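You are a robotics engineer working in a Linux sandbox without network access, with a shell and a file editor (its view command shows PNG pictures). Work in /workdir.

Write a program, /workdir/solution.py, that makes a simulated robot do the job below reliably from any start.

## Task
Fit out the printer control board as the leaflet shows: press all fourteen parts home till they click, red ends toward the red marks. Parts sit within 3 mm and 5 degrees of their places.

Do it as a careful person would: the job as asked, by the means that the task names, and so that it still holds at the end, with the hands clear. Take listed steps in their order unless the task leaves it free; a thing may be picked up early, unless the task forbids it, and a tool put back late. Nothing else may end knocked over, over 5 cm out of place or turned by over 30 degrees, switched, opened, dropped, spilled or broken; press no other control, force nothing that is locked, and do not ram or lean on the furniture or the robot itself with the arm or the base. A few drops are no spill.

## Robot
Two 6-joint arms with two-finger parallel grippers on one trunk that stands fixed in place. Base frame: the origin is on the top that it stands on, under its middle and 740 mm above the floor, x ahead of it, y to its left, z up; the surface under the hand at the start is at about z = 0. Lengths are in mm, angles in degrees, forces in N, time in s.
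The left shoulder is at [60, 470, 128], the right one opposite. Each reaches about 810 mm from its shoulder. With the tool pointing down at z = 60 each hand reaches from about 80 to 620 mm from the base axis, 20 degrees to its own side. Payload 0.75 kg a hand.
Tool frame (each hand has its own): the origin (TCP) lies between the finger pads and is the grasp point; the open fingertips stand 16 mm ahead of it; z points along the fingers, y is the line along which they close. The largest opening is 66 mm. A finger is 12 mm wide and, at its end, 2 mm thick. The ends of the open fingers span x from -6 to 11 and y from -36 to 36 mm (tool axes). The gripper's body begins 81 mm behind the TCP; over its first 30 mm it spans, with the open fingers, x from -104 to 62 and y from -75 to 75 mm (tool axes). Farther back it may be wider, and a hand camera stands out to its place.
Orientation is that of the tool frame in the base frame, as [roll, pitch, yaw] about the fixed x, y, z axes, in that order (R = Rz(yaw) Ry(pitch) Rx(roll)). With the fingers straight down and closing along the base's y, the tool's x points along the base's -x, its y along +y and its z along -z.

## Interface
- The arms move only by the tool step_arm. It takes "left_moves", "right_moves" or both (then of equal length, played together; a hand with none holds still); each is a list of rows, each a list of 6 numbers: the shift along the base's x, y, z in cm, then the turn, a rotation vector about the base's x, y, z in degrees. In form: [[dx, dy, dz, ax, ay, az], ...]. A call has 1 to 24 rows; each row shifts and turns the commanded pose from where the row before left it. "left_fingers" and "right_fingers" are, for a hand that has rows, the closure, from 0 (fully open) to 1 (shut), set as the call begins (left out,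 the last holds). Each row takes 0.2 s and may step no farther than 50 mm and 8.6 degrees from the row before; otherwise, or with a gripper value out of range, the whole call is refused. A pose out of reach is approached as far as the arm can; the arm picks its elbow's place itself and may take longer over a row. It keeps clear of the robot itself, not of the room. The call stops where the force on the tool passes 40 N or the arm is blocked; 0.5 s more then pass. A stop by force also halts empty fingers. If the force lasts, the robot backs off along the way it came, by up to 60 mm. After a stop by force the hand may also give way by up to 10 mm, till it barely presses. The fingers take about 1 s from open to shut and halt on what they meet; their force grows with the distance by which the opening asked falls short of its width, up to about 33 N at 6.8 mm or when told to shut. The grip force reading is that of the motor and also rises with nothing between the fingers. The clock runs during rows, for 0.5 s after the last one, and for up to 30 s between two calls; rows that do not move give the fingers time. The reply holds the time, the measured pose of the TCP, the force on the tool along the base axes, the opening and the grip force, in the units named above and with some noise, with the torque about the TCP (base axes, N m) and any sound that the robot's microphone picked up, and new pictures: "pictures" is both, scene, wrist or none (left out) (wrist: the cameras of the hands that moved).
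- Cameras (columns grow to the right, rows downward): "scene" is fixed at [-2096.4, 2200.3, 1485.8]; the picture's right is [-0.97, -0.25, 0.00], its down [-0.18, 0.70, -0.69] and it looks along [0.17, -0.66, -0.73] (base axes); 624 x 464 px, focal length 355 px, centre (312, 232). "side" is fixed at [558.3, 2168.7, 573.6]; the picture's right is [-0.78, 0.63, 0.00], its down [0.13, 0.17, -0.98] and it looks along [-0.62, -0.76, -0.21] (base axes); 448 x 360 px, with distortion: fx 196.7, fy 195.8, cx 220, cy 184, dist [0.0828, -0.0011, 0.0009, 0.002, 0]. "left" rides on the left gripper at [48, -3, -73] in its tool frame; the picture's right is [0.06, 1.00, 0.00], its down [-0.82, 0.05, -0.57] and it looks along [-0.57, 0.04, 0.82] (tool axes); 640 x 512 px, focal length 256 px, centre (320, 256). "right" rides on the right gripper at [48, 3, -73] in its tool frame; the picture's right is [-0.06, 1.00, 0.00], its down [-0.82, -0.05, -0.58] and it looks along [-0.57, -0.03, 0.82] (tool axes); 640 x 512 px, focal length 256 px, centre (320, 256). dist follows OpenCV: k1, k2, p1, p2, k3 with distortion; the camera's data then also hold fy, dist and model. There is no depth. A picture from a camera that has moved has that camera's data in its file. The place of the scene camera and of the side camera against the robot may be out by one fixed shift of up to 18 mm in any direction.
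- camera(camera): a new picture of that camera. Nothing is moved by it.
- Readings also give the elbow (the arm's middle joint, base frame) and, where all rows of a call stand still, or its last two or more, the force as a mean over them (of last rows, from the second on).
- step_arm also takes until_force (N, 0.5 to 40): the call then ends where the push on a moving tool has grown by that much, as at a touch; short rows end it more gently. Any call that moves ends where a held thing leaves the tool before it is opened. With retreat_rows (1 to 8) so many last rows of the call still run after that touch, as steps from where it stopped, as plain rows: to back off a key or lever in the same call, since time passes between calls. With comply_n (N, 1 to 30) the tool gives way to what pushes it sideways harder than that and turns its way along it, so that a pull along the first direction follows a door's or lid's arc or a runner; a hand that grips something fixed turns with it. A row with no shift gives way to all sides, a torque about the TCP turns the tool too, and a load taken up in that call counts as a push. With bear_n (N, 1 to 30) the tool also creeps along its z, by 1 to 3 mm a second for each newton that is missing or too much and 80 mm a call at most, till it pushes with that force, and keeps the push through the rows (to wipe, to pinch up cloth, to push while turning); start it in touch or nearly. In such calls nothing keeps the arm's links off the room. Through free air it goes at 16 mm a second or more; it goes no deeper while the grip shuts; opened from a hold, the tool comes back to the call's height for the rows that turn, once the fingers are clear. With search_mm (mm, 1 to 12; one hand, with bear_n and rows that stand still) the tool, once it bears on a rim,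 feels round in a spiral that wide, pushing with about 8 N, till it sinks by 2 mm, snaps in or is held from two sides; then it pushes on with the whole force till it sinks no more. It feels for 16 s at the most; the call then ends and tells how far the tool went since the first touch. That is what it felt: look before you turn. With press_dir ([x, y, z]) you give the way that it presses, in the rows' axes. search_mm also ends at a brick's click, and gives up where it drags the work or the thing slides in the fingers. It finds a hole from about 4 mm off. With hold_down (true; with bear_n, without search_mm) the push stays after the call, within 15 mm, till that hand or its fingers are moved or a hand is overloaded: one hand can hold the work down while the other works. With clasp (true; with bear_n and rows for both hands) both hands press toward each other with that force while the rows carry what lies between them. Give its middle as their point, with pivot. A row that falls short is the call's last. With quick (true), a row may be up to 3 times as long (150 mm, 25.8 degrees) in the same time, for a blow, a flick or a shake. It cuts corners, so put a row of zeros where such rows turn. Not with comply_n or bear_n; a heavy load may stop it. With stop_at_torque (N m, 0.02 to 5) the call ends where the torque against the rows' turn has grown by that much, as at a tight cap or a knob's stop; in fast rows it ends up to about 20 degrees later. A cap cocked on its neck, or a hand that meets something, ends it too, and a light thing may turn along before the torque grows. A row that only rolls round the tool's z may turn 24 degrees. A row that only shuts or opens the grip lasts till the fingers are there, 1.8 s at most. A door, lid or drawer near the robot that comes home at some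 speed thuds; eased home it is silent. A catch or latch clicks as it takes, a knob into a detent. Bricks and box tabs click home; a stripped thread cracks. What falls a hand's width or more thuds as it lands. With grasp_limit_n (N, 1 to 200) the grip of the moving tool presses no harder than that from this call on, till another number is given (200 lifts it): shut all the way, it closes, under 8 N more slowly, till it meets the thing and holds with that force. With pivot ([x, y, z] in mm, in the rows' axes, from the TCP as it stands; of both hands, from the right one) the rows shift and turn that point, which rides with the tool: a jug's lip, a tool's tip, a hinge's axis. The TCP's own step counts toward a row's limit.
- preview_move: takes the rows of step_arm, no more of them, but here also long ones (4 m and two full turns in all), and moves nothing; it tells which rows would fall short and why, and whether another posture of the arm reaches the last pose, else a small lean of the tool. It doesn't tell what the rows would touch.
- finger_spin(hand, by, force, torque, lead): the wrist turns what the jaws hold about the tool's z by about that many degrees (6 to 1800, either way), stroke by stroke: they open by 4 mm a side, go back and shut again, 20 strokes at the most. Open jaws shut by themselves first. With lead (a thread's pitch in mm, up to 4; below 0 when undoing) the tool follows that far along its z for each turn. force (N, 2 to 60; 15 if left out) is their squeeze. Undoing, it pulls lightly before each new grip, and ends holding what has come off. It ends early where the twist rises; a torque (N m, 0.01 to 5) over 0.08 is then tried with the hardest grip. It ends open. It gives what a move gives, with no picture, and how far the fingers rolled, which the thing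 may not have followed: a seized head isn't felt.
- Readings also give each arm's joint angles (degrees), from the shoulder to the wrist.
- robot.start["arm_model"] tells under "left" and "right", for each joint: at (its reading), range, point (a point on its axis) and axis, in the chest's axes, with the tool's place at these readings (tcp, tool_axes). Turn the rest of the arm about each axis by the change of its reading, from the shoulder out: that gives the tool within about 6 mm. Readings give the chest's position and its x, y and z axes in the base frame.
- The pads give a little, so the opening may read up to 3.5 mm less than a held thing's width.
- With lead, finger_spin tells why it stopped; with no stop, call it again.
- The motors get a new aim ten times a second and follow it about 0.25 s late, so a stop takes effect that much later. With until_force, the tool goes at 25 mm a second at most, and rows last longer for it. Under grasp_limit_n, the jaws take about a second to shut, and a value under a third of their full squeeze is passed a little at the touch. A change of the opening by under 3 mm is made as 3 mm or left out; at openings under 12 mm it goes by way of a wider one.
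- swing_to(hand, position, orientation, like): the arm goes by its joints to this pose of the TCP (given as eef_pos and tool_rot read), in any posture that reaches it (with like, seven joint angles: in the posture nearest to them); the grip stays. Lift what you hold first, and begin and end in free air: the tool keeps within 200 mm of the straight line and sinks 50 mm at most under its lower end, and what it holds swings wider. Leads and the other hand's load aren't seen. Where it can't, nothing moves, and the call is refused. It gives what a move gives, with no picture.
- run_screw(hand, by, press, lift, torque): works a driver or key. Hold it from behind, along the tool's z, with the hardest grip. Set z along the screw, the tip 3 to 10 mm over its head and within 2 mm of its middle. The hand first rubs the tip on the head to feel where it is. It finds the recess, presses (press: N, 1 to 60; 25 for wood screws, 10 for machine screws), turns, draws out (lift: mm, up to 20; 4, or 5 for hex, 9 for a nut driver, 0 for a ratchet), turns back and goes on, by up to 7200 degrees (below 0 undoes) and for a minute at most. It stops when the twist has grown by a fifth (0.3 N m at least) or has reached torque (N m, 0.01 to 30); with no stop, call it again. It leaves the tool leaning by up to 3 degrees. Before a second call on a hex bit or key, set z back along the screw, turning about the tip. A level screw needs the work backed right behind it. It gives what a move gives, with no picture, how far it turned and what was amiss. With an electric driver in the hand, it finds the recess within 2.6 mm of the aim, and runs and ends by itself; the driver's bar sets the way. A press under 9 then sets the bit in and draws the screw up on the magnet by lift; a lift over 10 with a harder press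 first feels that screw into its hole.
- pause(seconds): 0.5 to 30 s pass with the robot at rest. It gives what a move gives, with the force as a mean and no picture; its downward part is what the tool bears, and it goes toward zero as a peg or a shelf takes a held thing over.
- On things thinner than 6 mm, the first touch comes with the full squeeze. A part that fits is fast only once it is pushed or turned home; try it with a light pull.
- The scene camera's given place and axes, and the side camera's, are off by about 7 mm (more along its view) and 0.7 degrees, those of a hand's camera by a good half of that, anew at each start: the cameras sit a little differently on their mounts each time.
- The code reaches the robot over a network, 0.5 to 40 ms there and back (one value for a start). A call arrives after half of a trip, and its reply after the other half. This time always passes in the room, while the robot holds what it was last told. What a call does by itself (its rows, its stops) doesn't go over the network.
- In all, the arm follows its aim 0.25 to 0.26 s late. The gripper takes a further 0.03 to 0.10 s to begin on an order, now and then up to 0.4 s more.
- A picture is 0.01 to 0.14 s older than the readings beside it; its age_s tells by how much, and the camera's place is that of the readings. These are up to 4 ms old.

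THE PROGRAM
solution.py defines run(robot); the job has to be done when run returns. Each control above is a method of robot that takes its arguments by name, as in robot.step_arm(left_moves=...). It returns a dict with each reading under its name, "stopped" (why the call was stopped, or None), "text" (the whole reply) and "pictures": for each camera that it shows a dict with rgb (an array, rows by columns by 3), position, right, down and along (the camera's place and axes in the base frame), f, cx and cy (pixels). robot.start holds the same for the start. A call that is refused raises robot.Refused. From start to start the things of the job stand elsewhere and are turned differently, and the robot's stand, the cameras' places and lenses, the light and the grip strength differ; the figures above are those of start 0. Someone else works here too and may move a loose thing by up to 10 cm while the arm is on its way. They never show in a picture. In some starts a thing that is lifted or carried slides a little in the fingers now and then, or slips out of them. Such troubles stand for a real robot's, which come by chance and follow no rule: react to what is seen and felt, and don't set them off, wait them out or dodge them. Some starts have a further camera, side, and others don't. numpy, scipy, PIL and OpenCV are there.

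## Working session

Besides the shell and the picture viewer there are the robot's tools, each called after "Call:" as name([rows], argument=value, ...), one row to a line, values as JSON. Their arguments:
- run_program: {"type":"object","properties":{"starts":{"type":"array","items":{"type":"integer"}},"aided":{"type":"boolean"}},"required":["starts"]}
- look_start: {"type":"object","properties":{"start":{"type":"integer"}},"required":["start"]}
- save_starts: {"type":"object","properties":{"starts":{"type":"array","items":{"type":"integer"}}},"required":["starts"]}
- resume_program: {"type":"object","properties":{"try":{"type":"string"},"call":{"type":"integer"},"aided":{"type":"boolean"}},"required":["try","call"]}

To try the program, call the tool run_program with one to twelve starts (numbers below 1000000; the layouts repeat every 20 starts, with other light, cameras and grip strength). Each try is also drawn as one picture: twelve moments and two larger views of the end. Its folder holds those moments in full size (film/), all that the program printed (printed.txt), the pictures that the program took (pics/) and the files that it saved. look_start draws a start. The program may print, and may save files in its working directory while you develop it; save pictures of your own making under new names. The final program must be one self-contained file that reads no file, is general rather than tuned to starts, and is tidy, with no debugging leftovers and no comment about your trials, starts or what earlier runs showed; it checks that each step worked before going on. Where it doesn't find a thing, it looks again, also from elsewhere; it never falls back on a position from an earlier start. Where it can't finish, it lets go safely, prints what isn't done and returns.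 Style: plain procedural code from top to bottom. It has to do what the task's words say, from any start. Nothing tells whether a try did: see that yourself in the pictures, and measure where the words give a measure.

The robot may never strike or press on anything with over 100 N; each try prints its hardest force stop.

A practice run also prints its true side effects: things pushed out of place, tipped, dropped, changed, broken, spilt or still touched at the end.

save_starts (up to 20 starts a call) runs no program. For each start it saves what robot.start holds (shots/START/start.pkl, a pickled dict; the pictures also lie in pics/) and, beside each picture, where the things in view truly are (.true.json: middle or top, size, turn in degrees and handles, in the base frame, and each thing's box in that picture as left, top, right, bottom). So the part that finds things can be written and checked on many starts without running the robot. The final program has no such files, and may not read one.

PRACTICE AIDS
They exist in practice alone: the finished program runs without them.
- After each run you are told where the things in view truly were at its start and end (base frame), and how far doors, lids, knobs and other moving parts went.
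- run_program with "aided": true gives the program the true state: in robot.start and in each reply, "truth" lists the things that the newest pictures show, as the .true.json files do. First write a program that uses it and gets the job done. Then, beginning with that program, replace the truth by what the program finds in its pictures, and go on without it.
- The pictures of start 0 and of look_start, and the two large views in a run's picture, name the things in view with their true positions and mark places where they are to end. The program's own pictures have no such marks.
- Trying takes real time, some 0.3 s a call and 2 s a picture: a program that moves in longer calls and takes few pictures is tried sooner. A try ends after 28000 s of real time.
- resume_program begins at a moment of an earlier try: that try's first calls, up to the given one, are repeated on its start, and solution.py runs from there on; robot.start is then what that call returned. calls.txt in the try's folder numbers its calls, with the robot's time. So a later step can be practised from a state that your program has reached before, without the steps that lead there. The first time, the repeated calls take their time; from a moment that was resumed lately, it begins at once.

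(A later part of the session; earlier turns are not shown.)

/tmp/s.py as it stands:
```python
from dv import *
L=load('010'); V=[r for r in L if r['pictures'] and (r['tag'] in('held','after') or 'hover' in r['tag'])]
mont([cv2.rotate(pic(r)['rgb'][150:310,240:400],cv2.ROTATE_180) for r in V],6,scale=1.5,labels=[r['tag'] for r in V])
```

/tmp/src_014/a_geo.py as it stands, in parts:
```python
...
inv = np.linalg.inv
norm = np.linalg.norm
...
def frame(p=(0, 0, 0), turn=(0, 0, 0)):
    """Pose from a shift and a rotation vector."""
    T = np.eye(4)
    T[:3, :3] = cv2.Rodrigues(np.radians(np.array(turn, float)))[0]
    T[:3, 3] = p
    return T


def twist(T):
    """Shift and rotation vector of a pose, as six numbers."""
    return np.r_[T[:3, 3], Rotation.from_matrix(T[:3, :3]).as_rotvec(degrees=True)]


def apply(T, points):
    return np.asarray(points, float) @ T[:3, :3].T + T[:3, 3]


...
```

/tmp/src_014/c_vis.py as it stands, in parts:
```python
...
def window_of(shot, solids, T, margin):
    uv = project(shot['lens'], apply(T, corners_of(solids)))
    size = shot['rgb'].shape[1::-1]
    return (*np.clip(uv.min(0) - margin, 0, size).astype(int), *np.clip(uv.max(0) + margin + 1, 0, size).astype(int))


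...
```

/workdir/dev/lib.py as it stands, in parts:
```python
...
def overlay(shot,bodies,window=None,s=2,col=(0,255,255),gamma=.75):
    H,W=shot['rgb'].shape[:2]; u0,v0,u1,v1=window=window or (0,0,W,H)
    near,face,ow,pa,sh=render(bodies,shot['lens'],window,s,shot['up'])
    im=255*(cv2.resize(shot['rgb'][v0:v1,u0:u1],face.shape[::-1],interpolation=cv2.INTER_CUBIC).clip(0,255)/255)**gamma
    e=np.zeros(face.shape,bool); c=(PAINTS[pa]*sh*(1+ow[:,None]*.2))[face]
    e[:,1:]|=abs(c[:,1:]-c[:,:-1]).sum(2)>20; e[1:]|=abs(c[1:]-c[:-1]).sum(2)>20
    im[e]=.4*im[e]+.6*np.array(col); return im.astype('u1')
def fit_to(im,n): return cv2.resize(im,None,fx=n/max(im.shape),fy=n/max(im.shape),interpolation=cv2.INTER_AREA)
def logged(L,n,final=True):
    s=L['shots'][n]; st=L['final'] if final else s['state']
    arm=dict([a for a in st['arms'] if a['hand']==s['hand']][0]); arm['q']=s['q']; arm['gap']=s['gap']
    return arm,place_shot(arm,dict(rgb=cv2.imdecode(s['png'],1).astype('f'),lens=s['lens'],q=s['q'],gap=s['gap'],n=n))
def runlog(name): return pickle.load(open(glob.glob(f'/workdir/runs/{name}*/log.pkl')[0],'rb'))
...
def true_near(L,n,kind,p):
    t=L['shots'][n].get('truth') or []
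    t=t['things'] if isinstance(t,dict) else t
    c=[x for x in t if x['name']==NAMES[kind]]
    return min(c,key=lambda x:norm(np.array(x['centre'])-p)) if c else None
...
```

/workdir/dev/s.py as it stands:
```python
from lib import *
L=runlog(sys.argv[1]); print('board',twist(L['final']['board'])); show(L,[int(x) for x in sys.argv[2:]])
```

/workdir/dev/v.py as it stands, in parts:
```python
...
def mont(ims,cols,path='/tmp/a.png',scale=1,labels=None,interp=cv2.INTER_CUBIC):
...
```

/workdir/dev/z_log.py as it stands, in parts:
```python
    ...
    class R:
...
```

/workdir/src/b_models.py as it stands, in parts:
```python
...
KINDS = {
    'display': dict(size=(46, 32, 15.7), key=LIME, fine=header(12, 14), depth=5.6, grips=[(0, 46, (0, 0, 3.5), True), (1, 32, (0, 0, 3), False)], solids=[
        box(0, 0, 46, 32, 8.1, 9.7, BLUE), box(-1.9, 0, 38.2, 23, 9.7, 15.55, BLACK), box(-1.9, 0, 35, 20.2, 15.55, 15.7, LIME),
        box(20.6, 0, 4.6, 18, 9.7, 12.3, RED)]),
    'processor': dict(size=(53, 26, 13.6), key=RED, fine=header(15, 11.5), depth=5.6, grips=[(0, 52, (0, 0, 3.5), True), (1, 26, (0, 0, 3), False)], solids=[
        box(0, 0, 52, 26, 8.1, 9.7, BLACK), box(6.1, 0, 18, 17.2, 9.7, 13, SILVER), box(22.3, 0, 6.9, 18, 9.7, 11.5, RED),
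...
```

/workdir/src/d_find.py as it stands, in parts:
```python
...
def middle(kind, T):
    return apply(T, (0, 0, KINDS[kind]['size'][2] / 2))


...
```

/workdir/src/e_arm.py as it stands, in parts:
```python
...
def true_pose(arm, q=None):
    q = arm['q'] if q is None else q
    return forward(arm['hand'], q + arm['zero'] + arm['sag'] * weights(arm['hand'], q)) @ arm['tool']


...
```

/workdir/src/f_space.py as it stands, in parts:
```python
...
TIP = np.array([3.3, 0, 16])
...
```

```bash
cd /workdir; cat runs/015_start21/trace.txt | cut -c1-220 | grep -v "^.*settle" | head -150
```

```text
[43/25] ==== 0 display
[47/27] examine left display [247.9  60.4   9.1] t9.3 -> display [247.4  57.6   9.4] t12.0
[47/27] pick right w 46 gap 52 tilt 8 cost 1.2 home tip [ 0.   0.  10.7]
[52/29]   held True 1.02 [-1.  -0.5  0.6]  tip [ 0.  -1.1  9.3] gap 44.8
[54/30]   held True 1.12 [0.3 0.3 1.1]  tip [ 0.  -0.9  9.7] gap 44.8
[62/30]   press True [-0.1  0.4  5.4  0.1  0.2 -0.1] [-0.9  0.2 -1.   0.7  1.9  0.5] 44.8
[64/31]   height -0.5
[64/31] ==== 1 processor
[71/34] examine left processor [166.1 -57.8   8.1] t9.2 -> processor [166.1 -59.1   6.4] t8.4
[71/34] pick left w 52 gap 66 tilt 0 cost 0.2 home tip [ 0.  -0.  10.1]
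[78/36]   held True 1.25 [-0.9 -0.5 -1.1]  tip [-0.  -0.  11.2] gap 50.9
[80/37]   held True 1.26 [-0.2  0.   0.1]  tip [-0.1 -0.2 11.2] gap 50.9
[88/37]   press True [-0.2  0.1  4.7  0.1 -0.3  0.1] [ 0.3  0.3 -2.2  0.7 -1.2 -0. ] 50.9
[90/38]   height -0.5
[90/38] ==== 2 driver
[93/40] examine left driver [454.4  -0.3  12.7] t10.7 -> None
[96/42] examine left driver [132.7  17.2  12.6] t10.3 -> driver [134.2  16.1  10.1] t11.9
[96/42] pick left w 10.1 gap 25.1 tilt 0 cost 0.5 home tip [-1. -0. 14.]
[102/44]   held True 1.14 [-0.5 -0.6  0. ]  tip [-1.8 -0.  14.5] gap 9.0
[104/45]   held True 0.96 [-0.2 -0.1  0.2]  tip [-2.  -0.1 14.4] gap 9.0
[110/45]   press True [-0.2  0.2  3.7  0.1  0.1  0. ] [ 0.7  0.2 -1.9  0.4  0.2 -0. ] 9.0
[112/46]   height 0.3
[112/46] ==== 3 driver
[114/48] examine left driver [490.1  95.9  12.5] t9.4 -> driver [490.6  95.9  11.4] t9.4
[114/48] pick left w 10.1 gap 25.1 tilt 8 cost 0.6 home tip [-1.  0. 14.]
[118/50]   held True 0.67 [-1.  -0.8 -0.5]  tip [ 0.6  0.1 13. ] gap 9.0
[120/51]   held True 0.77 [0.7 0.5 0. ]  tip [-0.   0.1 13.6] gap 9.0
[124/51]   press True [-0.1  0.   4.  -0.1 -0.1 -0.2] [-0.8  0.4 -0.8  0.5  0.5 -0.1] 9.0
[126/52]   height 0.1
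[126/52] ==== 4 driver
[128/54] examine left driver [115.2 169.7  12.5] t9.3 -> driver [115.9 169.8   9.9] t11.0
[128/54] pick left w 10.1 gap 25.1 tilt 0 cost 0.2 home tip [-1. -0. 14.]
[132/56]   held True 0.97 [-0.2 -0.3  1. ]  tip [-1.1  0.  12.7] gap 9.0
[135/57]   held True 0.89 [-0.1 -0.  -0.1]  tip [-1.   0.  12.7] gap 9.0
[143/57]   press True [ 0.7 -0.6  4.4  0.  -0.1 -0. ] [-0.2  0.3 -0.8  1.6  1.2 -0. ] 9.0
[145/58]   height 0.1
[145/58] ==== 5 driver
[152/61] examine right driver [505.6  10.6  12.5] t12.1 -> driver [506.5  10.4  10.6] t9.9
[152/61] pick right w 10.1 gap 25.1 tilt 24 cost 4.4 [105.  105.    3.5] tip [-1. -0. 14.]
[159/62]  NOPICK [25.3, 14.4, 25.3, 25.3]
[162/64] examine right driver [506.5  10.4  10.6] t9.9 -> driver [506.3  10.4  11.1] t9.2
[162/64] pick right w 10.1 gap 25.1 tilt 24 cost 4.4 [105.  105.    3.5] tip [-1. -0. 14.]
[168/65]  NOPICK [25.3, 14.7, 25.6, 25.6]
[170/67] examine right driver [506.3  10.4  11.1] t9.2 -> driver [505.7  11.1  10.5] t9.7
[170/67] pick right w 10.1 gap 25.1 tilt 24 cost 4.4 [105.  105.    3.5] tip [-1. -0. 14.]
[178/68]  NOPICK [25.6, 14.4, 25.3, 25.3]
[181/70] examine right driver [505.7  11.1  10.5] t9.7 -> driver [505.7  10.9  10.5] t9.5
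[181/70] pick right w 10.1 gap 25.1 tilt 24 cost 4.4 [105.  105.    3.5] tip [-1.  0. 14.]
[188/71]  NOPICK [25.6, 14.4, 25.3, 25.3]
[191/73] examine right driver [505.7  10.9  10.5] t9.5 -> driver [506.1  11.4  11.4] t9.4
[191/73] pick right w 10.1 gap 25.1 tilt 24 cost 4.5 [105.  105.    3.5] tip [-1.  0. 14.]
[197/75]   held True 0.95 [-0.1 -0.2  0.3]  tip [-1.2 -0.  13.5] gap 9.0
[199/76]   held True 1.05 [-0.1  0.  -0.1]  tip [-1.3  0.  13.4] gap 9.0
[210/78] examine left driver [105.  105.    3.5] t20.0 -> driver [105.7 106.2  10.5] t10.8
[210/78] pick left w 10.1 gap 25.1 tilt 8 cost 0.2 home tip [-1.  0. 14.]
[213/80]   held True 0.94 [-0.3 -0.2 -0.4]  tip [-0.5  0.  13.4] gap 9.0
[215/81]   held True 0.98 [-0.1  0.  -0.1]  tip [-0.4  0.  13.4] gap 9.0
[222/81]   press True [ 0.3 -0.   5.2  0.2  0.1 -0.1] [-0.5  0.6 -0.6  1.9  1.6  0.1] 9.0
[224/82]   height 0.3
[224/82] ==== 6 relay
[226/84] examine left relay [387.4 252.   16.3] t11.2 -> relay [387.3 253.1  17.3] t12.3
[226/84] pick left w 22 gap 37 tilt 0 cost 0.1 home tip [ 0.  0. 16.]
[233/86]   held True 0.98 [ 0.1 -0.1 -0.9]  tip [ 0.  -0.8 14.9] gap 20.8
[234/87]   held True 1.08 [-0.   0.2  1.3]  tip [ 0.  -0.8 15.1] gap 20.8
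[237/87]   press True [-1.5  0.7  7.8 -0.3 -0.  -0.2] [-0.2 -0.9 -0.5 -0.6  0.7 -0.5] 20.8
[239/88]   height 1.0
[239/88] ==== 7 relay
[241/90] examine left relay [297.2 220.2  16.3] t10.7 -> relay [298.1 220.6  17.6] t12.8
[241/90] pick left w 22 gap 28 tilt 8 cost 2.1 home tip [ 0. -0. 16.]
[245/92]   held True 1.14 [-1.5 -0.8 -5.9] SLID tip [-0.1 -2.  14.9] gap 20.8
[247/93]   held True 1.05 [0.  0.2 0.1]  tip [-0.1 -1.9 15.1] gap 20.8
[255/93]   press False [-0.5  0.8  8.5  0.  -0.3  0.3] [-0.3  0.7  8.4 -0.2 -0.2 -0.8] 20.8
[256/94]   held True 1.01 [-0.1  0.1  0.1]  tip [-0.1 -2.1 15.2] gap 20.8
[264/94]   press True [ 0.4  1.9  7.8 -0.2 -0.4  0.2] [ 0.2  3.1  1.   0.3 -0.7  0.3] 20.8
[266/95]   height 8.3
[266/95] ==== 8 yellow fuse
[271/97] examine right yellow fuse L [486.3 -98.4   4. ] t12.3 -> yellow fuse L [486.9 -97.3   5.5] t12.9
[271/97] pick right w 19 gap 34 tilt 8 cost 5.7 [225.  -30.    4.9] tip [ 0.1 -2.1 13.5]
[278/99]   held True 1.52 [-0.8 -0.6  1.5]  tip [-0.  -1.4 13.4] gap 17.9
[279/100]   held True 0.90 [0.1 0.1 0.1]  tip [ 0.  -1.3 13.4] gap 17.9
[288/102] examine left yellow fuse L [225.  -30.    4.9] t20.0 -> yellow fuse L [226.6 -30.9   5.4] t12.4
[288/102] pick left w 19 gap 34 tilt 47 cost 2.7 home tip [-0.   0.9 13.5]
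[293/104]   held True 0.81 [-0.3 -0.1  1. ]  tip [-0.   1.  13.3] gap 17.9
[295/105]   held True 0.91 [ 0.1  0.1 -1.2]  tip [-0.   1.1 13.2] gap 17.9
[300/105]   press True [-0.6  0.2  6.8 -0.4  0.2 -0.2] [-0.9 -1.3  0.3 -2.   1.4  0.1] 17.9
[302/106]   height 4.1
[302/106] ==== 9 red fuse
[307/108] examine right red fuse L [159.6  56.6   3.1] t13.3 -> red fuse L [159.9  58.3   2.9] t12.6
[307/108] pick right w 19 gap 34 tilt 0 cost 7.2 [240.   15.    4.9] tip [-0.  -2.8 13.5]
[312/110]   held True 1.06 [-0.2 -0.  -2.5]  tip [ 0.  -2.5 12.9] gap 17.9
[313/111]   held True 1.16 [ 0.  -0.2 -0. ]  tip [ 0.  -2.7 12.8] gap 17.9
[322/113] examine left red fuse L [240.   15.    4.9] t20.0 -> red fuse L [239.5  14.8   5.6] t13.5
[322/113] pick left w 19 gap 34 tilt 50 cost 4.0 home tip [ 0.   1.1 13.5]
[329/115]   held True 1.03 [ 0.1 -0.1  1.2]  tip [ 0.   1.8 13.4] gap 17.9
[331/116]   held True 1.13 [ 0.1  0.1 -1. ]  tip [-0.   1.9 13.4] gap 17.9
[334/116]   press True [ 0.1  0.2  7.1 -0.1 -0.2  0.1] [ 1.   0.1  0.2  0.  -1.1 -0. ] 17.9
[336/117]   height 0.2
[336/117] ==== 10 knob
[339/119] examine left knob [184.3 175.1   9.4] t8.2 -> knob [185.6 175.9   9.5] t12.0
[339/119] pick left w 18 gap 33 tilt 9 cost 0.0 home tip [-0. -0.  5.]
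[344/121]   held True 1.17 [-0.1  0.  -0.4]  tip [-0.2  0.8  5.1] gap 16.3
[346/122]   held True 1.27 [0. 0. 0.]  tip [-0.2  0.7  5.2] gap 16.3
[354/122]   press True [ 0.6 -2.1 10.3 -0.7 -0.3 -0.1] [ 0.3 -1.1 -1.1 -2.3 -0.8  0.1] 16.3
[356/123]   height 0.0
[356/123] ==== 11 terminal
[358/125] examine left terminal L [509.6  45.2   9.6] t12.2 -> terminal L [510.2  45.4   9.8] t12.7
[358/125] pick left w 14 gap 29 tilt 24 cost 7.7 [165.   -0.    8.6] tip [ 0.  0. 14.]
[362/127]   held True 0.86 [-0.2  0.2 -0.1]  tip [ 0.   0.  14.4] gap 12.8
[364/128]   held True 0.91 [-0.  0.  0.]  tip [ 0.   0.1 14.4] gap 12.8
[373/130] examine right terminal L [165.   -0.    8.6] t20.0 -> terminal L [165.3   0.8   8.5] t12.5
[373/130] pick right w 14 gap 29 tilt 50 cost 3.2 home tip [ 0. -0. 14.]
[377/132]   held True 0.76 [-0.3 -0.1 -0.2]  tip [ 1.7 -0.  14.1] gap 12.8
[379/133]   held True 0.86 [ 0.1  0.  -0.1]  tip [ 1.6 -0.  14. ] gap 12.8
[385/133]   press True [ 0.7  0.6  6.  -0.  -0.3  0.3] [ 0.5 -0.2 -0.6 -0.7 -1.4  0.1] 12.8
[387/134]   height -0.7
[387/134] ==== 12 terminal
[389/136] examine right terminal [476.3 -56.   15.5] t11.0 -> terminal [476.2 -56.2  14.7] t11.3
[389/136] pick right w 14 gap 29 tilt 8 cost 0.6 home tip [ 0. -0. 14.]
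[393/138]   held True 1.10 [-0.4 -0.3 -0.7]  tip [ 0.6 -0.  12. ] gap 12.8
[394/139]   held True 1.05 [0.5 0.4 0. ]  tip [ 1.   0.  12.5] gap 12.8
[402/139]   press True [ 0.3  0.   6.1  0.  -0.2 -0.2] [ 1.2 -0.4 -0.5 -1.1 -2.2 -0.2] 12.8
[404/140]   height -0.2
[404/140] ==== 13 terminal
[406/142] examine right terminal [ 285.1 -203.6   13.4] t10.7 -> terminal [ 285.2 -203.2   13.1] t12.0
[406/142] pick right w 17 gap 32 tilt 0 cost 0.2 home tip [ 0.  0. 14.]
[412/144]   held True 1.18 [-0.1 -0.1 -0.1]  tip [-0.   0.8 14.2] gap 15.7
[413/145]   held True 1.20 [-0.  0.  0.]  tip [-0.   0.9 14.2] gap 15.7
[418/145]   press True [ 0.5  0.2  5.7 -0.1 -0.  -0.2] [ 0.5 -0.3 -0.7  0.3 -1.  -0.3] 15.7
[420/146]   height -0.3
```

```bash
cd /workdir; for s in 22 23; do echo START $s; cat runs/015_start$s/trace.txt | cut -c1-200 | awk '/====/{if(bad)printf "%s",buf; buf="";bad=0} {buf=buf $0 "\n"} /SLID|False|NOPICK|None|stopped|force/{bad=1} END{if(bad)printf "%s",buf}'; done; ./py dev/s.py 015_start21 62 65 92 93 94 95 106 50 51
```

```text
START 22
[134/56] ==== 5 driver
[136/58] examine left driver [356.4 197.9   9.8] t9.1 -> driver [355.8 198.4   9. ] t12.2
[136/58] pick left w 10.1 gap 25.1 tilt 0 cost 0.4 home tip [-1.  0. 14.]
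[140/60]   held True 1.31 [-0.4 -0.5  1.1]  tip [-0.3 -0.  12.9] gap 8.9
[142/61]   held True 0.92 [-0.2 -0.   0.6]  tip [-0.5 -0.  12.9] gap 8.9
[150/61]   press False [ 0.1  1.   5.  -0.1 -0.1  0.1] [-3.4  5.8 -4.   3.1  2.  -0.3] 8.9
[151/62]   held True 0.94 [0.1 0.1 0.4]  tip [-0.5 -0.  12.9] gap 8.9
[159/62]   press False [-1.1  0.7  5.2  0.1 -0.   0.1] [-4.8  7.2 -3.6  3.4  2.2 -0.3] 8.9
[160/63]   held True 0.88 [-0.1  0.   0.2]  tip [-0.5 -0.  12.9] gap 8.9
[161/64]   held True 0.89 [-0.   0.   0.1]  tip [-0.5 -0.  13. ] gap 8.9
[165/64]   press True [-0.3 -0.   2.7 -0.2 -0.1  0.2] [ 0.4 -0.1 -1.5  0.   0.2  0.4] 8.9
[167/65]   height 1.7
[194/77] ==== 8 yellow fuse
[197/79] examine right yellow fuse L [ 398.1 -230.6    1.2] t13.6 -> yellow fuse L [ 398.2 -232.4   -0.3] t10.6
[197/79] pick right w 19 gap 34 tilt 8 cost 6.5 [90.  60.   0.1] tip [ 0.  -2.1 13.5]
[206/81]   held True 1.27 [ 0.9  0.3 -1.6]  tip [-0.  -2.1 13.3] gap 17.8
[209/82]   held True 0.66 [ 0.1 -0.  -0.1]  tip [-0.  -2.1 13.4] gap 17.8
[218/84] examine left yellow fuse L [90.  60.   0.1] t20.0 -> yellow fuse L [90.5 62.5  0.6] t12.2
[218/84] pick left w 19 gap 34 tilt 47 cost 2.8 home tip [ 0.   0.9 13.5]
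[226/86]   held True 0.94 [-4.   0.9  6.3] SLID tip [ 0.  -1.  15.6] gap 17.8
[228/87]   held True 1.04 [ 5.2 -1.8 -9.5] SLID tip [-0.   1.4 10.7] gap 17.8
[232/87]   press True [-0.7  0.6  7.4 -0.4  0.  -0.2] [-1.2 -1.   1.6 -1.7  1.5 -0.3] 17.8
[234/88]   height 1.0
[234/88] ==== 9 red fuse
[239/90] examine right red fuse L [202.5 -36.9   1.2] t11.4 -> red fuse L [204.  -38.    3.7] t13.8
[239/90] pick left w 19 gap 34 tilt 0 cost 7.2 [240.    0.    2.1] tip [ 0.  -2.7 13.5]
[247/92]   held True 1.27 [-0.1 -0.1 -0.3]  tip [-0.  -3.4 13.3] gap 17.8
[249/93]   held True 1.37 [ 0.1  0.  -0.2]  tip [-0.  -3.4 13.2] gap 17.8
[255/95] examine left red fuse L [240.    0.    2.1] t20.0 -> red fuse L [240.3   0.8   3.2] t13.4
[255/95] pick left w 19 gap 34 tilt 50 cost 3.5 home tip [ 0.   1.1 13.5]
[263/97]   held True 1.10 [-5.1 -1.2 -1.2] SLID tip [ 0.  -3.  17.1] gap 17.8
[265/98]   held True 1.20 [ 2.7  4.  -7.5] SLID tip [ 0.   1.8 17.8] gap 17.8
[267/99]   held True 1.17 [-0.3 -0.2  0.4]  tip [-0.   1.4 17.9] gap 17.8
[273/101] examine left red fuse L [240.3   0.8   3.2] t20.0 -> red fuse L [241.1   1.4   2.6] t13.2
[273/101] pick left w 19 gap 34 tilt 50 cost 3.7 home tip [ 0.   1.1 13.5]
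[280/103]   held True 1.03 [ 0.1 -0.   0.8]  tip [ 0.   1.6 14.1] gap 17.8
[282/104]   held True 1.13 [ 0.1  0.1 -0.6]  tip [-0.   1.8 14.2] gap 17.8
[288/104]   press True [ 0.5  0.3  6.4 -0.1 -0.3 -0.2] [ 1.1  0.3 -0.3 -0.4 -1.2  0. ] 17.8
[290/105]   height 0.0
[304/111] ==== 11 terminal
[307/113] examine left terminal [438.9 165.6  11.9] t12.4 -> terminal [438.4 165.8  10.6] t11.6
[307/113] pick left w 17 gap 32 tilt 24 cost 1.1 home tip [ 0. -0. 14.]
[311/115]   held True 0.80 [-0.1  0.1 -0.1]  tip [ 0.   1.3 12.1] gap 15.8
[313/116]   held True 0.90 [-0.  -0.  -0.1]  tip [ 0.   1.3 12.1] gap 15.8
[318/116]     [] stopped in row 2 (left hand): the force on the tool passed its limit at 40 N (the readings are from after the stop); the commanded pose is now the measured one
[318/116]   press False [-0.3 -0.6  6.6  0.2  0.3  0.2] [-0.6 -1.9  5.3 -0.5 -0.  -0.1] 15.8
[319/117]   held True 1.00 [ 0.  -0.  -0.1]  tip [ 0.   1.3 12.1] gap 15.8
[327/117]   press False [-0.9  0.1  6.7 -0.   0.3  0.1] [-0.3 -1.5 -0.2 -1.4  1.1 -0.1] 15.8
[328/118]   held True 0.93 [-0.  -0.   0.1]  tip [ 0.   1.3 12.1] gap 15.8
[330/119]   height 0.5
[335/119]   press True [382.9 -32.3  44.6] [384.5 -34.6  43. ] 0.0
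[340/120]   height -0.7
START 23
[146/67] ==== 7 relay
[148/69] examine left relay [166.9 236.   15.6] t9.9 -> relay [166.9 236.1  15.1] t12.7
[148/69] pick left w 22 gap 37 tilt 0 cost 0.1 home tip [ 0. -0. 16.]
[152/71]   held True 1.07 [ -0.5   1.3 -17.8] SLID tip [-0.   0.8 16.9] gap 20.8
[154/72]   held True 1.17 [ 1.  -1.9 20.5] SLID tip [ 0.  -0.3 15. ] gap 20.8
[162/72]   press True [-0.2  0.4  8.4  0.1  0.3  0.1] [-0.1  0.7  1.6 -0.3  1.2  0.1] 20.8
[164/73]   height 2.0
[234/95] ==== 10 knob
[237/97] examine left knob [477.7 134.7   8.9] t13.4 -> knob [477.8 135.7  10.7] t11.8
[237/97] pick left w 18 gap 33 tilt 0 cost 0.0 home tip [-0. -0.  5.]
[239/98]  NOPICK [66.0, 66.0, 33.0, 33.0]
[242/100] examine left knob [477.8 135.7  10.7] t11.8 -> None
[245/103] examine left knob [489.6 196.5   8.8] t11.3 -> knob [488.7 196.5  10.1] t12.5
[245/103] pick left w 18 gap 33 tilt 8 cost 0.1 home tip [ 0. -0.  5.]
[252/105]   held True 1.02 [0.1 0.  1.2]  tip [ 0.1 -0.   4.1] gap 16.5
[253/106]   held True 1.12 [0.  0.1 0.5]  tip [ 0.1 -0.   4.2] gap 16.5
[261/106]   press True [ 0.4 -0.   8.4  0.3 -0.2 -0. ] [ 1.1  0.1 -2.   0.1 -0.7 -0. ] 16.5
[263/107]   height -0.8
board [349.4   47.01  20.15  -0.01  -0.06  -0.38]
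92 relay mine [296.7 219.7  18.2] tilt 6 true-mine [-3.7  1.3 -1.2] tilt 1 yaw -44.0
93 relay mine [307.2  89.4  53.7] tilt 0 true-mine [-6.2  0.6 -0.7] tilt 7 yaw 91.0
94 relay mine [310.8  88.6  50.2] tilt 0 true-mine [-5.8  0.4 -1.2] tilt 7 yaw 90.0
95 socket relay 8.30161366711593 {'name': 'plug-in relay', 'centre': [304.0, 90.0, 37.0], 'size': [22.0, 16.0, 30.0], 'yaw': 90.0, 'tilt': 5, 'foot_top_z': [22.0, 53.0]}
106 socket yellow fuse 4.121656922704997 {'name': 'yellow fuse', 'centre': [307.0, 127.0, 31.0], 'size': [19.0, 5.0, 19.0], 'yaw': 90.0, 'tilt': 1, 'foot_top_z': [21.0, 40.0]}
50 driver mine [490.3  94.4  12.4] tilt 1 true-mine [-4.3  1.6  0.6] tilt 1 yaw 149.0
51 driver mine [383.4  86.6  48.9] tilt 0 true-mine [-5.4  0.4 -0.9] tilt 0 yaw -90.0
```

View /tmp/a.png

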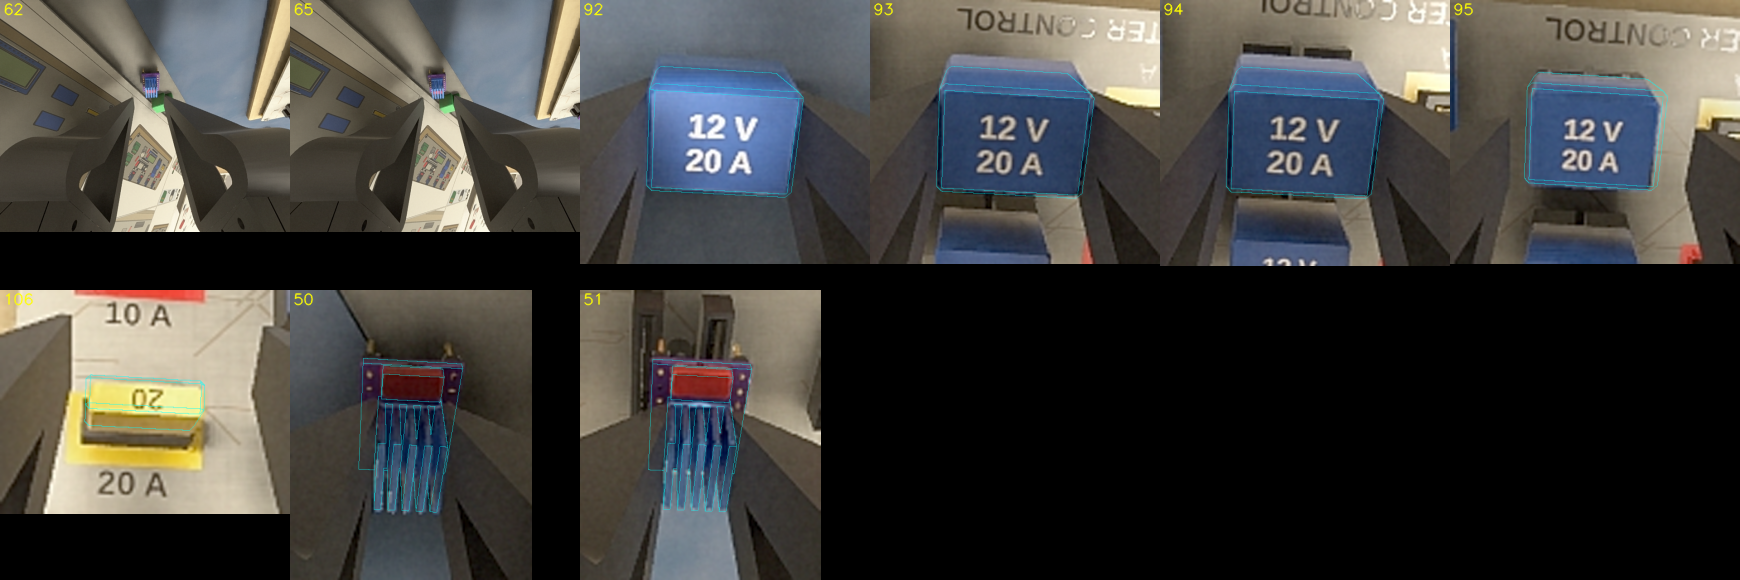

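```bash
cd /workdir; cat > dev/t_seated.py <<'EOF'
from lib import *
for name in sys.argv[1:]:
    L=runlog(name); B=L['final']['board']; out=[]
    for i,(kind,home) in sorted(L['final']['seated'].items()):
        p=middle(kind,B@home); hist=[]
        for n,s in enumerate(L['shots']):
            if i not in s['state']['seated'] and 'socket' not in s: continue
            t=true_near(L,n,kind,p)
            if t and norm(np.array(t['centre'])-p)<12:
                v=(*t['centre'],t['yaw'],t['tilt'])
                if not hist or hist[-1][1]!=v: hist.append((n,v))
        print(name,i,kind,' '.join(f"{n}:({v[0]:.0f},{v[1]:.0f},{v[2]:.0f}) y{v[3]:.0f} t{v[4]}" for n,v in hist[-3:]))
EOF
./py dev/t_seated.py 015_start20 015_start21 015_start22 015_start23
```

```text
015_start20 0 display 33:(303,40,30) y-90 t1
015_start20 1 processor 39:(343,22,29) y-90 t1
015_start20 2 driver 45:(379,123,34) y-90 t0
015_start20 3 driver 53:(379,85,35) y-89 t0 65:(379,85,34) y-90 t0
015_start20 4 driver 74:(379,47,34) y-88 t0
015_start20 6 relay 102:(335,90,37) y-91 t1
015_start20 7 relay 108:(303,90,37) y90 t0
015_start20 8 yellow fuse 154:(307,127,31) y90 t2
015_start20 9 red fuse 165:(341,127,31) y-90 t1
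015_start20 10 knob 171:(303,-4,37) y54 t0
015_start20 11 terminal 177:(385,-36,33) y89 t0
015_start20 12 terminal 183:(347,-36,33) y-90 t0
015_start20 13 terminal 189:(309,-36,33) y-90 t0
015_start21 0 display 31:(303,40,30) y-90 t1
015_start21 1 processor 38:(343,21,29) y-90 t1
015_start21 2 driver 46:(379,123,34) y-90 t0
015_start21 3 driver 52:(379,84,34) y-90 t0
015_start21 4 driver 58:(379,47,34) y-90 t0
015_start21 5 driver 82:(379,9,34) y-90 t0
015_start21 6 relay 88:(335,90,37) y90 t0
015_start21 7 relay 95:(304,90,37) y90 t5
015_start21 8 yellow fuse 106:(307,127,31) y90 t1
015_start21 9 red fuse 117:(341,127,31) y-91 t0
015_start21 10 knob 123:(303,-5,37) y-50 t0
015_start21 11 terminal 134:(385,-37,33) y-90 t0
015_start21 12 terminal 140:(347,-37,33) y90 t0
015_start21 13 terminal 146:(309,-37,33) y90 t0
015_start22 0 display 32:(303,40,29) y-90 t1
015_start22 1 processor 38:(343,22,28) y-90 t1
015_start22 2 driver 44:(379,123,34) y-90 t0
015_start22 3 driver 50:(379,84,34) y-90 t0
015_start22 4 driver 56:(379,47,34) y-90 t0
015_start22 5 driver 65:(379,9,34) y-90 t0
015_start22 6 relay 71:(335,90,37) y91 t0
015_start22 7 relay 77:(303,90,37) y90 t1
015_start22 8 yellow fuse 88:(307,127,31) y90 t1
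015_start22 9 red fuse 105:(341,127,31) y-90 t0
015_start22 10 knob 111:(303,-5,37) y87 t0
015_start22 11 terminal 119:(385,-37,34) y-90 t0 120:(385,-36,33) y-90 t0
015_start22 12 terminal 126:(347,-37,33) y-90 t0
015_start22 13 terminal 132:(309,-36,33) y90 t0
015_start23 0 display 31:(303,39,29) y-90 t1
015_start23 1 processor 37:(343,21,29) y-90 t1
015_start23 2 driver 43:(379,123,34) y-90 t0
015_start23 3 driver 49:(379,85,34) y-90 t0
015_start23 4 driver 55:(379,47,34) y-90 t0
015_start23 5 driver 61:(379,9,34) y-90 t0
015_start23 6 relay 67:(335,90,37) y90 t0
015_start23 7 relay 73:(303,90,37) y90 t2
015_start23 8 yellow fuse 84:(307,127,31) y90 t1
015_start23 9 red fuse 95:(341,128,31) y-92 t0
015_start23 10 knob 107:(303,-4,37) y102 t0
015_start23 11 terminal 113:(385,-36,33) y90 t0
015_start23 12 terminal 119:(347,-36,33) y90 t0
015_start23 13 terminal 125:(309,-36,33) y90 t0
```

```bash
cd /workdir; cat > dev/t_h4.py <<'EOF'
from lib import *
# error of the held pose over the socket: prior only against tracked
def sessions(L):
    out=[]
    for n,s in enumerate(L['shots']):
        if 'held' not in s: continue
        if 'bias' not in s['held']['was'] and not (out and out[-1][-1]==n-1): out.append([n])
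        else: out[-1].append(n)
    return out
def error(L,n,kind,pose):
    s=L['shots'][n]; arm,sh=logged(L,n,False); T=frame((345,47,20))@inv(s['board'])@true_pose(arm)@pose
    t=true_near(L,n,kind,middle(kind,T))
    if not t: return None
    d=np.array(t['centre'])-middle(kind,T); R=(frame((345,47,20))@inv(s['board'])@true_pose(arm))[:3,:3]
    x=R[:,1]; x=np.array([x[1],-x[0],0]); x*=np.sign(x@R[:,0])/norm(x)
    return np.array([d@x,d@R[:,1],d[2],np.degrees(np.arccos(min(T[2,2],1))),t['tilt']])
if __name__=='__main__':
  np.set_printoptions(precision=1,formatter={'float':lambda v:f'{v:5.1f}'})
  for name in sys.argv[1:]:
    L=runlog(name)
    for ses in sessions(L):
        n=next((n for n in ses if 'board' in L['shots'][n]),None)
        if n is None: continue
        h0,h=L['shots'][ses[0]]['held'],L['shots'][n]['held']
        print(name[-2:],f"{n:3} {h['kind'][:6]:6} lean {np.degrees(np.arccos(-h0['before'][2,2])):2.0f}",error(L,n,h['kind'],h0['before']),error(L,n,h['kind'],h['pose']))
EOF
./py dev/t_h4.py 015_start20 015_start21 015_start22 015_start23 | sort -k3,3 -s; ./py - <<'EOF'
from lib import *
L=runlog('015_start21'); print([t for t in L['shots'][93]['truth'] if 'board' in t['name']])
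EOF
```

```text
20  32 displa lean  0 [  1.4   0.6   1.1   4.2   4.0] [  1.3   0.5   0.6   4.3   4.0]
21  30 displa lean  8 [ -0.6   0.8  -0.5   0.8   2.0] [ -0.1   0.8  -0.8   0.8   2.0]
22  31 displa lean  8 [  0.8   0.5   0.6   0.5   0.0] [  0.8   0.4   0.5   0.1   0.0]
23  30 displa lean  0 [  1.2   0.9   0.9   0.4   0.0] [  1.1   0.8   0.9   0.5   0.0]
20  44 driver lean  0 [  0.3   0.4   1.2   0.6   1.0] [  0.4   0.3   1.0   0.3   1.0]
20  50 driver lean  0 [  0.3  -0.7   0.9   0.8   1.0] [  0.7  -0.8   0.8   9.0   1.0]
20  64 driver lean  0 [  0.3   0.4   1.7   0.9   0.0] [  0.1   0.4   1.6   0.2   0.0]
20  73 driver lean 16 [ -0.9  -0.6   1.8   0.5   0.0] [  0.4  -0.6   0.6   0.1   0.0]
21  45 driver lean  0 [  0.5  -0.0   2.4   0.1   1.0] [  1.2  -0.1   1.7   0.1   1.0]
21  51 driver lean  9 [  0.5   0.4  -0.0   0.3   0.0] [  0.7   0.4  -0.4   0.3   0.0]
21  57 driver lean  0 [  0.2   0.1   0.7   1.2   1.0] [  0.4   0.1   0.4   0.3   1.0]
21  81 driver lean  8 [  0.1   0.4   0.2   0.4   0.0] [  0.4   0.4  -0.1   0.2   0.0]
22  43 driver lean  0 [  0.2   0.5   0.9   0.5   0.0] [  0.5   0.5   0.6   0.3   0.0]
22  49 driver lean  0 [  1.0  -0.2   1.0   1.7   2.0] [  0.9  -0.2   1.0   0.5   2.0]
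22  55 driver lean  0 [  0.4   0.1   1.6   0.2   1.0] [  0.8   0.1   1.3   0.4   1.0]
22  61 driver lean  0 [  0.5  -0.2   1.2   1.4   2.0] [  1.0  -0.2   0.7   0.3   2.0]
23  42 driver lean  0 [  0.2   0.9  -0.8   0.6   1.0] [ -0.4   0.9  -0.6   0.2   1.0]
23  48 driver lean  0 [ -0.1   0.4   2.3   0.3   0.0] [  0.8   0.4   1.8   0.7   0.0]
23  54 driver lean  0 [ -0.3   0.9   1.1   1.0   1.0] [  0.1   0.8   0.8   0.3   1.0]
23  60 driver lean  8 [  0.8   0.7   1.5   0.1   0.0] [  1.5   0.7   0.8   0.4   0.0]
20 170 knob   lean  0 [  1.6   0.7   0.9   0.3   1.0] [  1.6   0.6   0.6   0.1   1.0]
21 122 knob   lean  2 [  0.2   0.0  -0.7   0.9   0.0] [  0.3   0.1  -0.7   0.5   0.0]
22 110 knob   lean  0 [  0.9   0.6  -1.3   0.4   1.0] [  0.8   0.6  -1.1   0.5   1.0]
23 106 knob   lean 15 [  0.1   0.5  -0.1   1.6   2.0] [  0.2   0.4  -0.0   0.5   2.0]
20  38 proces lean  7 [  0.5   0.1   0.6   0.3   1.0] [  0.7   0.3   0.4   0.3   1.0]
21  37 proces lean  0 [ -0.9   0.4   1.5   1.3   1.0] [  0.2   0.5   1.0   0.3   1.0]
22  37 proces lean  8 [  0.8   0.5   1.0   1.1   1.0] [  1.0   0.6   0.6   0.1   1.0]
23  36 proces lean  0 [  0.8   0.3   1.8   0.3   3.0] [  0.7   0.4   1.5   0.3   3.0]
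20 164 red fu lean 39 [  0.5   0.1  -0.9   1.1   1.0] [  0.3   0.1  -1.0   0.8   1.0]
21 116 red fu lean 40 [  0.4   0.3  -1.4   1.1   1.0] [  0.2   0.3  -1.5   0.9   1.0]
22  98 red fu lean 39 [ -0.8   0.8  -4.3   1.0   7.0] [  0.3   0.8  -1.0   8.0   7.0]
22 104 red fu lean 39 [  0.2  -0.1  -0.5   1.1   1.0] [ -0.1  -0.1  -0.5   0.9   1.0]
23  94 red fu lean 40 [ -0.7   1.2  -0.5   1.4   2.0] [ -0.1   1.2  -0.3   0.4   2.0]
20  98 relay  lean 40 [ -0.6  -0.8  -0.6   3.7   4.0] [ -1.1  -0.8  -0.4   0.2   4.0]
20 107 relay  lean  0 [  0.8   1.1  -1.0   1.2   1.0] [  0.4   1.1  -0.8   1.4   1.0]
21  87 relay  lean  0 [  0.6   0.2  -0.1   1.0   1.0] [  0.5   0.2   0.0   1.4   1.0]
21  93 relay  lean  8 [ -0.1   0.4  -0.5   6.2   7.0] [  1.6   0.5  -0.8   0.6   7.0]
22  70 relay  lean 16 [  0.6  -0.2  -1.9   0.3   0.0] [  0.6  -0.2  -1.8   0.3   0.0]
22  76 relay  lean  1 [  0.6   1.0  -0.3   0.1   1.0] [  0.3   1.0  -0.2   1.6   1.0]
23  66 relay  lean  1 [ -0.2   0.6  -0.7   1.1   1.0] [ -0.1   0.6  -0.8   1.5   1.0]
23  72 relay  lean  0 [  1.1   0.3  -0.4  18.2  18.0] [  0.3   0.4  -1.2  20.9  18.0]
20 176 termin lean 41 [  0.6   0.5  -0.2   0.2   1.0] [  0.8   0.5  -0.2   0.3   1.0]
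20 182 termin lean  1 [  0.6   0.3  -4.0   0.3   1.0] [  0.1   0.3  -1.1   1.3   1.0]
20 188 termin lean  8 [  0.2   0.3  -0.3   0.2   1.0] [  0.1   0.4  -0.3   0.5   1.0]
21 133 termin lean 40 [  0.1   0.2  -1.0   0.1   1.0] [  0.4   0.2  -0.9   0.2   1.0]
21 139 termin lean  8 [  0.2  -0.5  -1.9   0.7   0.0] [  0.2  -0.5  -1.8   0.1   0.0]
21 145 termin lean  0 [  0.5   0.7  -0.4   0.3   1.0] [  0.7   0.7  -0.5   0.2   1.0]
22 116 termin lean 24 [  0.8   0.4  -0.3   0.4   1.0] [  0.9   0.4  -0.3   0.4   1.0]
22 125 termin lean  0 [  0.1   0.7  -0.2   0.0   0.0] [  0.3   0.7  -0.2   0.0   0.0]
22 131 termin lean  0 [  0.1   0.4  -0.8   0.6   1.0] [  0.0   0.4  -0.8   0.0   1.0]
23 112 termin lean  0 [  0.6   0.7   1.2   0.1   1.0] [  0.9   0.7   0.9   0.3   1.0]
23 118 termin lean  9 [  0.2   0.8  -0.7   0.1   1.0] [  0.6   0.8  -0.9   0.2   1.0]
23 124 termin lean  0 [  0.7   0.9  -0.4   0.2   0.0] [  0.5   0.9  -0.4   0.1   0.0]
20 118 yellow lean 43 [  1.1  -1.2  -1.9  23.9  24.0] [  2.7  -1.1   1.8   8.6  24.0]
20 128 yellow lean 43 [ -1.0  -1.1  -1.6   0.2   2.0] [ -3.3  -1.2  -2.5  23.8   2.0]
20 143 yellow lean 43 [ -0.6  -1.2  -1.0   7.3   7.0] [ -3.6  -1.2  -1.9  14.1   7.0]
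20 153 yellow lean 43 [ -0.3  -0.1  -1.8   2.6   2.0] [ -0.4  -0.1  -0.9   5.0   2.0]
21 105 yellow lean 43 [  0.1  -0.6  -1.4   1.2   2.0] [  0.3  -0.6  -1.3   1.4   2.0]
22  87 yellow lean 43 [  0.1  -0.9  -0.7   6.9   7.0] [  0.3  -0.9  -2.4  10.1   7.0]
23  83 yellow lean 43 [  0.2  -0.9  -0.8   1.6   1.0] [ -0.1  -0.9  -0.9   1.0   1.0]
[]
```

```bash
cd /workdir; ./py - <<'EOF'
from lib import *
for name,ns,kind in (('015_start22',range(95,100),'red fuse'),('015_start20',range(179,184),'terminal')):
    L=runlog(name)
    for n in ns:
        s=L['shots'][n]; arm,sh=logged(L,n,False); tip=apply(true_pose(arm),TIP)
        t=true_near(L,n,kind,tip)
        print(n,s['call'],round(s['t'],1),'tip',tip,'true in tool',apply(inv(true_pose(arm)),np.array(t['centre'])+twist(L['final']['board'])[:3]-(345,47,20)),t['centre'],t['yaw'],t['tilt'], 'held' in s and middle(kind,s['held']['before']), 'held' in s and middle(kind,s['held']['pose']))
EOF
./py dev/s.py 015_start22 96 97 98 99 103 104 > /dev/null; cp /tmp/a.png /tmp/b.png; ./py dev/s.py 015_start20 180 181 182 >/dev/null; python3 -c "
import cv2,numpy as np
a,b=cv2.imread('/tmp/b.png'),cv2.imread('/tmp/a.png'); w=max(a.shape[1],b.shape[1])
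cv2.imwrite('/tmp/a.png',np.vstack([np.pad(x,((0,0),(0,w-x.shape[1]),(0,0))) for x in (a,b)]))"
```

```text
95 255 836.5 tip [269.08   4.79  54.72] true in tool [ 3.77 -2.98 75.52] [245.0, -2.0, 5.0] -62.0 90 False False
96 257 845.2 tip [236.89  -0.72  17.65] true in tool [12.16  0.12 29.33] [245.0, -2.0, 5.0] -62.0 90 False False
97 263 852.4 tip [235.76  -2.94   4.52] true in tool [-1.45  1.29 23.63] [247.0, -1.0, 6.0] -59.0 98 [ 1.26 -0.   21.06] [-3.93  0.02 19.83]
98 265 861.4 tip [330.7  130.32  51.99] true in tool [-1.7   0.3  23.13] [334.0, 127.0, 46.0] -89.0 7 [-3.93  0.02 19.83] [-1.69  0.01 22.88]
99 267 870.2 tip [231.65  -4.31  25.84] true in tool [-2.13  0.27 24.26] [244.0, -3.0, 26.0] -61.0 89 [-1.69  0.01 22.88] [-1.92  0.   22.73]
179 519 1743.6 tip [ 422.02 -176.91   64.87] true in tool [ 6.35  0.82 68.17] [428.0, -181.0, 14.0] -18.0 0 False False
180 521 1752.7 tip [ 423.   -183.27   35.11] true in tool [ 2.51 -0.4  38.16] [428.0, -181.0, 14.0] -18.0 0 False False
181 523 1755.8 tip [ 421.92 -182.36   14.81] true in tool [ 3.04 -1.68 17.86] [428.0, -181.0, 14.0] -18.0 0 [ 3.89  0.   17.15] [ 4.01  0.   17.17]
182 524 1761.2 tip [342.98 -39.76  52.34] true in tool [ 3.73  0.08 21.39] [347.0, -38.0, 48.0] -90.0 1 [ 4.01  0.   17.17] [ 4.41 -0.   20.06]
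183 532 1778.3 tip [342.48 -38.21  65.27] true in tool [ 3.18 -0.18 49.33] [347.0, -36.0, 33.0] -90.0 0 False False
```

View /tmp/a.png

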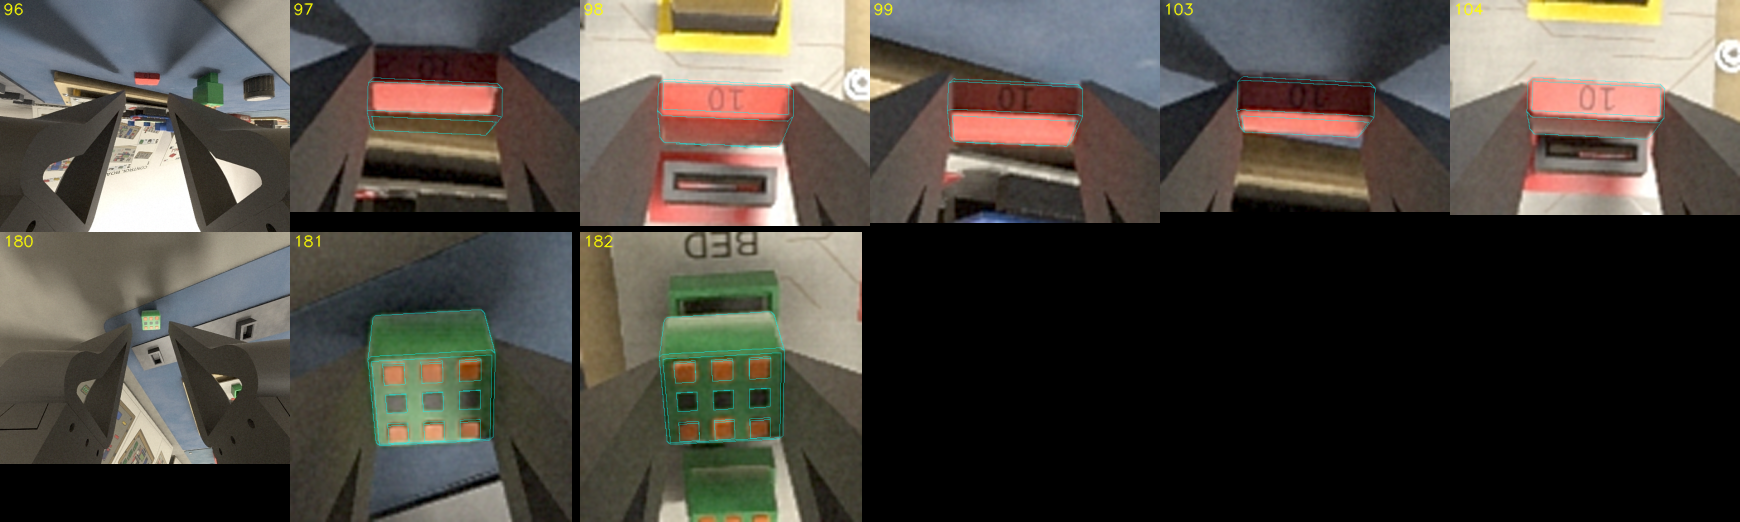

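```bash
cd /workdir; cat > dev/t_h5.py <<'EOF'
from lib import *
from t_h4 import sessions
np.set_printoptions(precision=1,formatter={'float':lambda v:f'{v:5.1f}'})
for name in sys.argv[1:]:
    L=runlog(name); F=L['final']['board']@inv(frame((345,47,20)))
    for ses in sessions(L):
        rows=[]
        for n in [ses[0]-1]+ses:
            s=L['shots'][n]; arm,sh=logged(L,n,False); T=true_pose(arm); h=L['shots'][max(n,ses[0])]['held']
            t=true_near(L,n,h['kind'],middle(h['kind'],true_pose(logged(L,max(n,ses[0]),False)[0])@h['pose']))
            if not t: rows.append(None); continue
            rows.append((apply(inv(T)@F,t['centre']),t,T))
        if None in rows: print(name,ses,'missing'); continue
        d=[r[0]-rows[1][0] for r in rows[2:]]; push=np.array(rows[1][1]['centre'])-rows[0][1]['centre']; dt=rows[1][1]['tilt']-rows[0][1]['tilt']
        h0=L['shots'][ses[0]]['held']
        tilt=[(round(np.degrees(np.arccos(min((r[2]@h0['before'])[2,2],1)))),r[1]['tilt']) for r in rows[1:]]
        if any(norm(x[[0,2]])>1.9 for x in d) or abs(dt)>2 or any(abs(a-b)>2 for a,b in tilt): print(name[-2:],ses,h['kind'],'push',push,dt,'later',*[x[[0,2]] for x in d],tilt)
EOF
./py dev/t_h5.py 015_start20 015_start21 015_start22 015_start23
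```

```text
20 [49, 50, 51, 52] driver push [  0.0   0.0   0.0] 0 later [ -1.5   1.2] [ -1.2   0.6] [ -1.5  -0.2] [(0, 0), (1, 1), (10, 9), (9, 7)]
20 [97, 98, 99, 100, 101] relay push [  0.0  -1.0   0.0] 0 later [  2.4   0.8] [  2.4   0.1] [  2.1  -0.3] [  2.0  -0.1] [(89, 90), (4, 4), (4, 4), (2, 1), (4, 4)]
20 [127, 128, 129, 130, 131, 132, 133] yellow fuse push [ -1.0  -1.0   1.0] 0 later [ -1.4  -0.6] [ -3.1  -4.1] [ -2.8  -4.1] [ -3.5  -4.3] [ -3.2  -5.7] [ -1.5  -6.6] [(90, 90), (0, 2), (24, 46), (24, 49), (24, 50), (22, 57), (100, 135)]
20 [142, 143, 144, 145, 146, 147, 148] yellow fuse push [  0.0   0.0   0.0] 0 later [ -1.6   0.1] [ -2.8  -2.4] [ -3.4  -5.6] [ -3.1  -6.4] [ -2.7  -6.0] [ -1.6  -6.0] [(90, 90), (7, 7), (21, 40), (7, 45), (8, 47), (14, 55), (106, 148)]
20 [158, 159] red fuse push [ -8.0   0.0   1.0] 0 later [  1.4  -1.4] [(96, 99), (90, 93)]
20 [181, 182] terminal push [  0.0   0.0   0.0] 0 later [  0.1   3.5] [(0, 0), (0, 1)]
21 [50, 51] driver push [  0.0  -1.0   1.0] -8 later [  0.9   2.0] [(1, 1), (0, 0)]
21 [80, 81] driver push [  0.0   0.0   0.0] 1 later [ -1.7   1.7] [(0, 1), (0, 0)]
21 [99, 100] yellow fuse push [ -3.0   2.0   0.0] 2 later [ -0.0  -0.7] [(89, 92), (89, 92)]
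21 [104, 105] yellow fuse push [  1.0  -1.0   0.0] 0 later [ -2.0   1.3] [(90, 90), (1, 2)]
22 [48, 49] driver push [  0.0   0.0   0.0] 1 later [ -2.1   0.6] [(0, 1), (2, 2)]
22 [60, 61, 62, 63, 64] driver push [  1.0   0.0   0.0] 0 later [ -0.0   1.5] [ -0.9   1.2] [ -0.3   2.0] [ -1.2   0.9] [(0, 0), (2, 2), (2, 2), (4, 3), (3, 3)]
22 [69, 70] relay push [  1.0  -1.0   0.0] 0 later [  1.3   2.0] [(1, 0), (0, 0)]
22 [81, 82] yellow fuse push [ -1.0   1.0   0.0] 0 later [ -2.0   1.9] [(90, 90), (92, 92)]
22 [97, 98, 99] red fuse push [  2.0   1.0   1.0] 8 later [  0.7   0.4] [ -0.7   0.6] [(90, 98), (1, 7), (81, 89)]
22 [115, 116, 117, 118] terminal push [ -1.0  -1.0   0.0] 0 later [ -2.4   2.3] [ -2.3   2.6] [ -2.0   2.1] [(1, 0), (0, 1), (0, 1), (2, 1)]
```

```bash
cd /workdir; cat > dev/t_h6.py <<'EOF'
from lib import *
from t_h4 import sessions
ims=[];labs=[]
for name,ns in (('015_start23',(71,72)),('015_start21',(92,93)),('015_start22',(86,87,81,82)),('015_start20',(49,50,117,118,127,128,142,143,97,98))):
    L=runlog(name); S=sessions(L)
    for n in ns:
        ses=[s for s in S if n in s][0]; h=L['shots'][ses[0]]['held']; arm,s=logged(L,n,False)
        b=(KINDS[h['kind']]['solids'],inv(arm['mount'])@h['before'])
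        ims.append(fit_to(overlay(s,[b],window_of(s,*b,24),4,gamma=.6),290)); labs.append(f'{name[-2:]}/{n}')
mont(ims,6,labels=labs)
EOF
./py dev/t_h6.py
```

```text
(no output)
```

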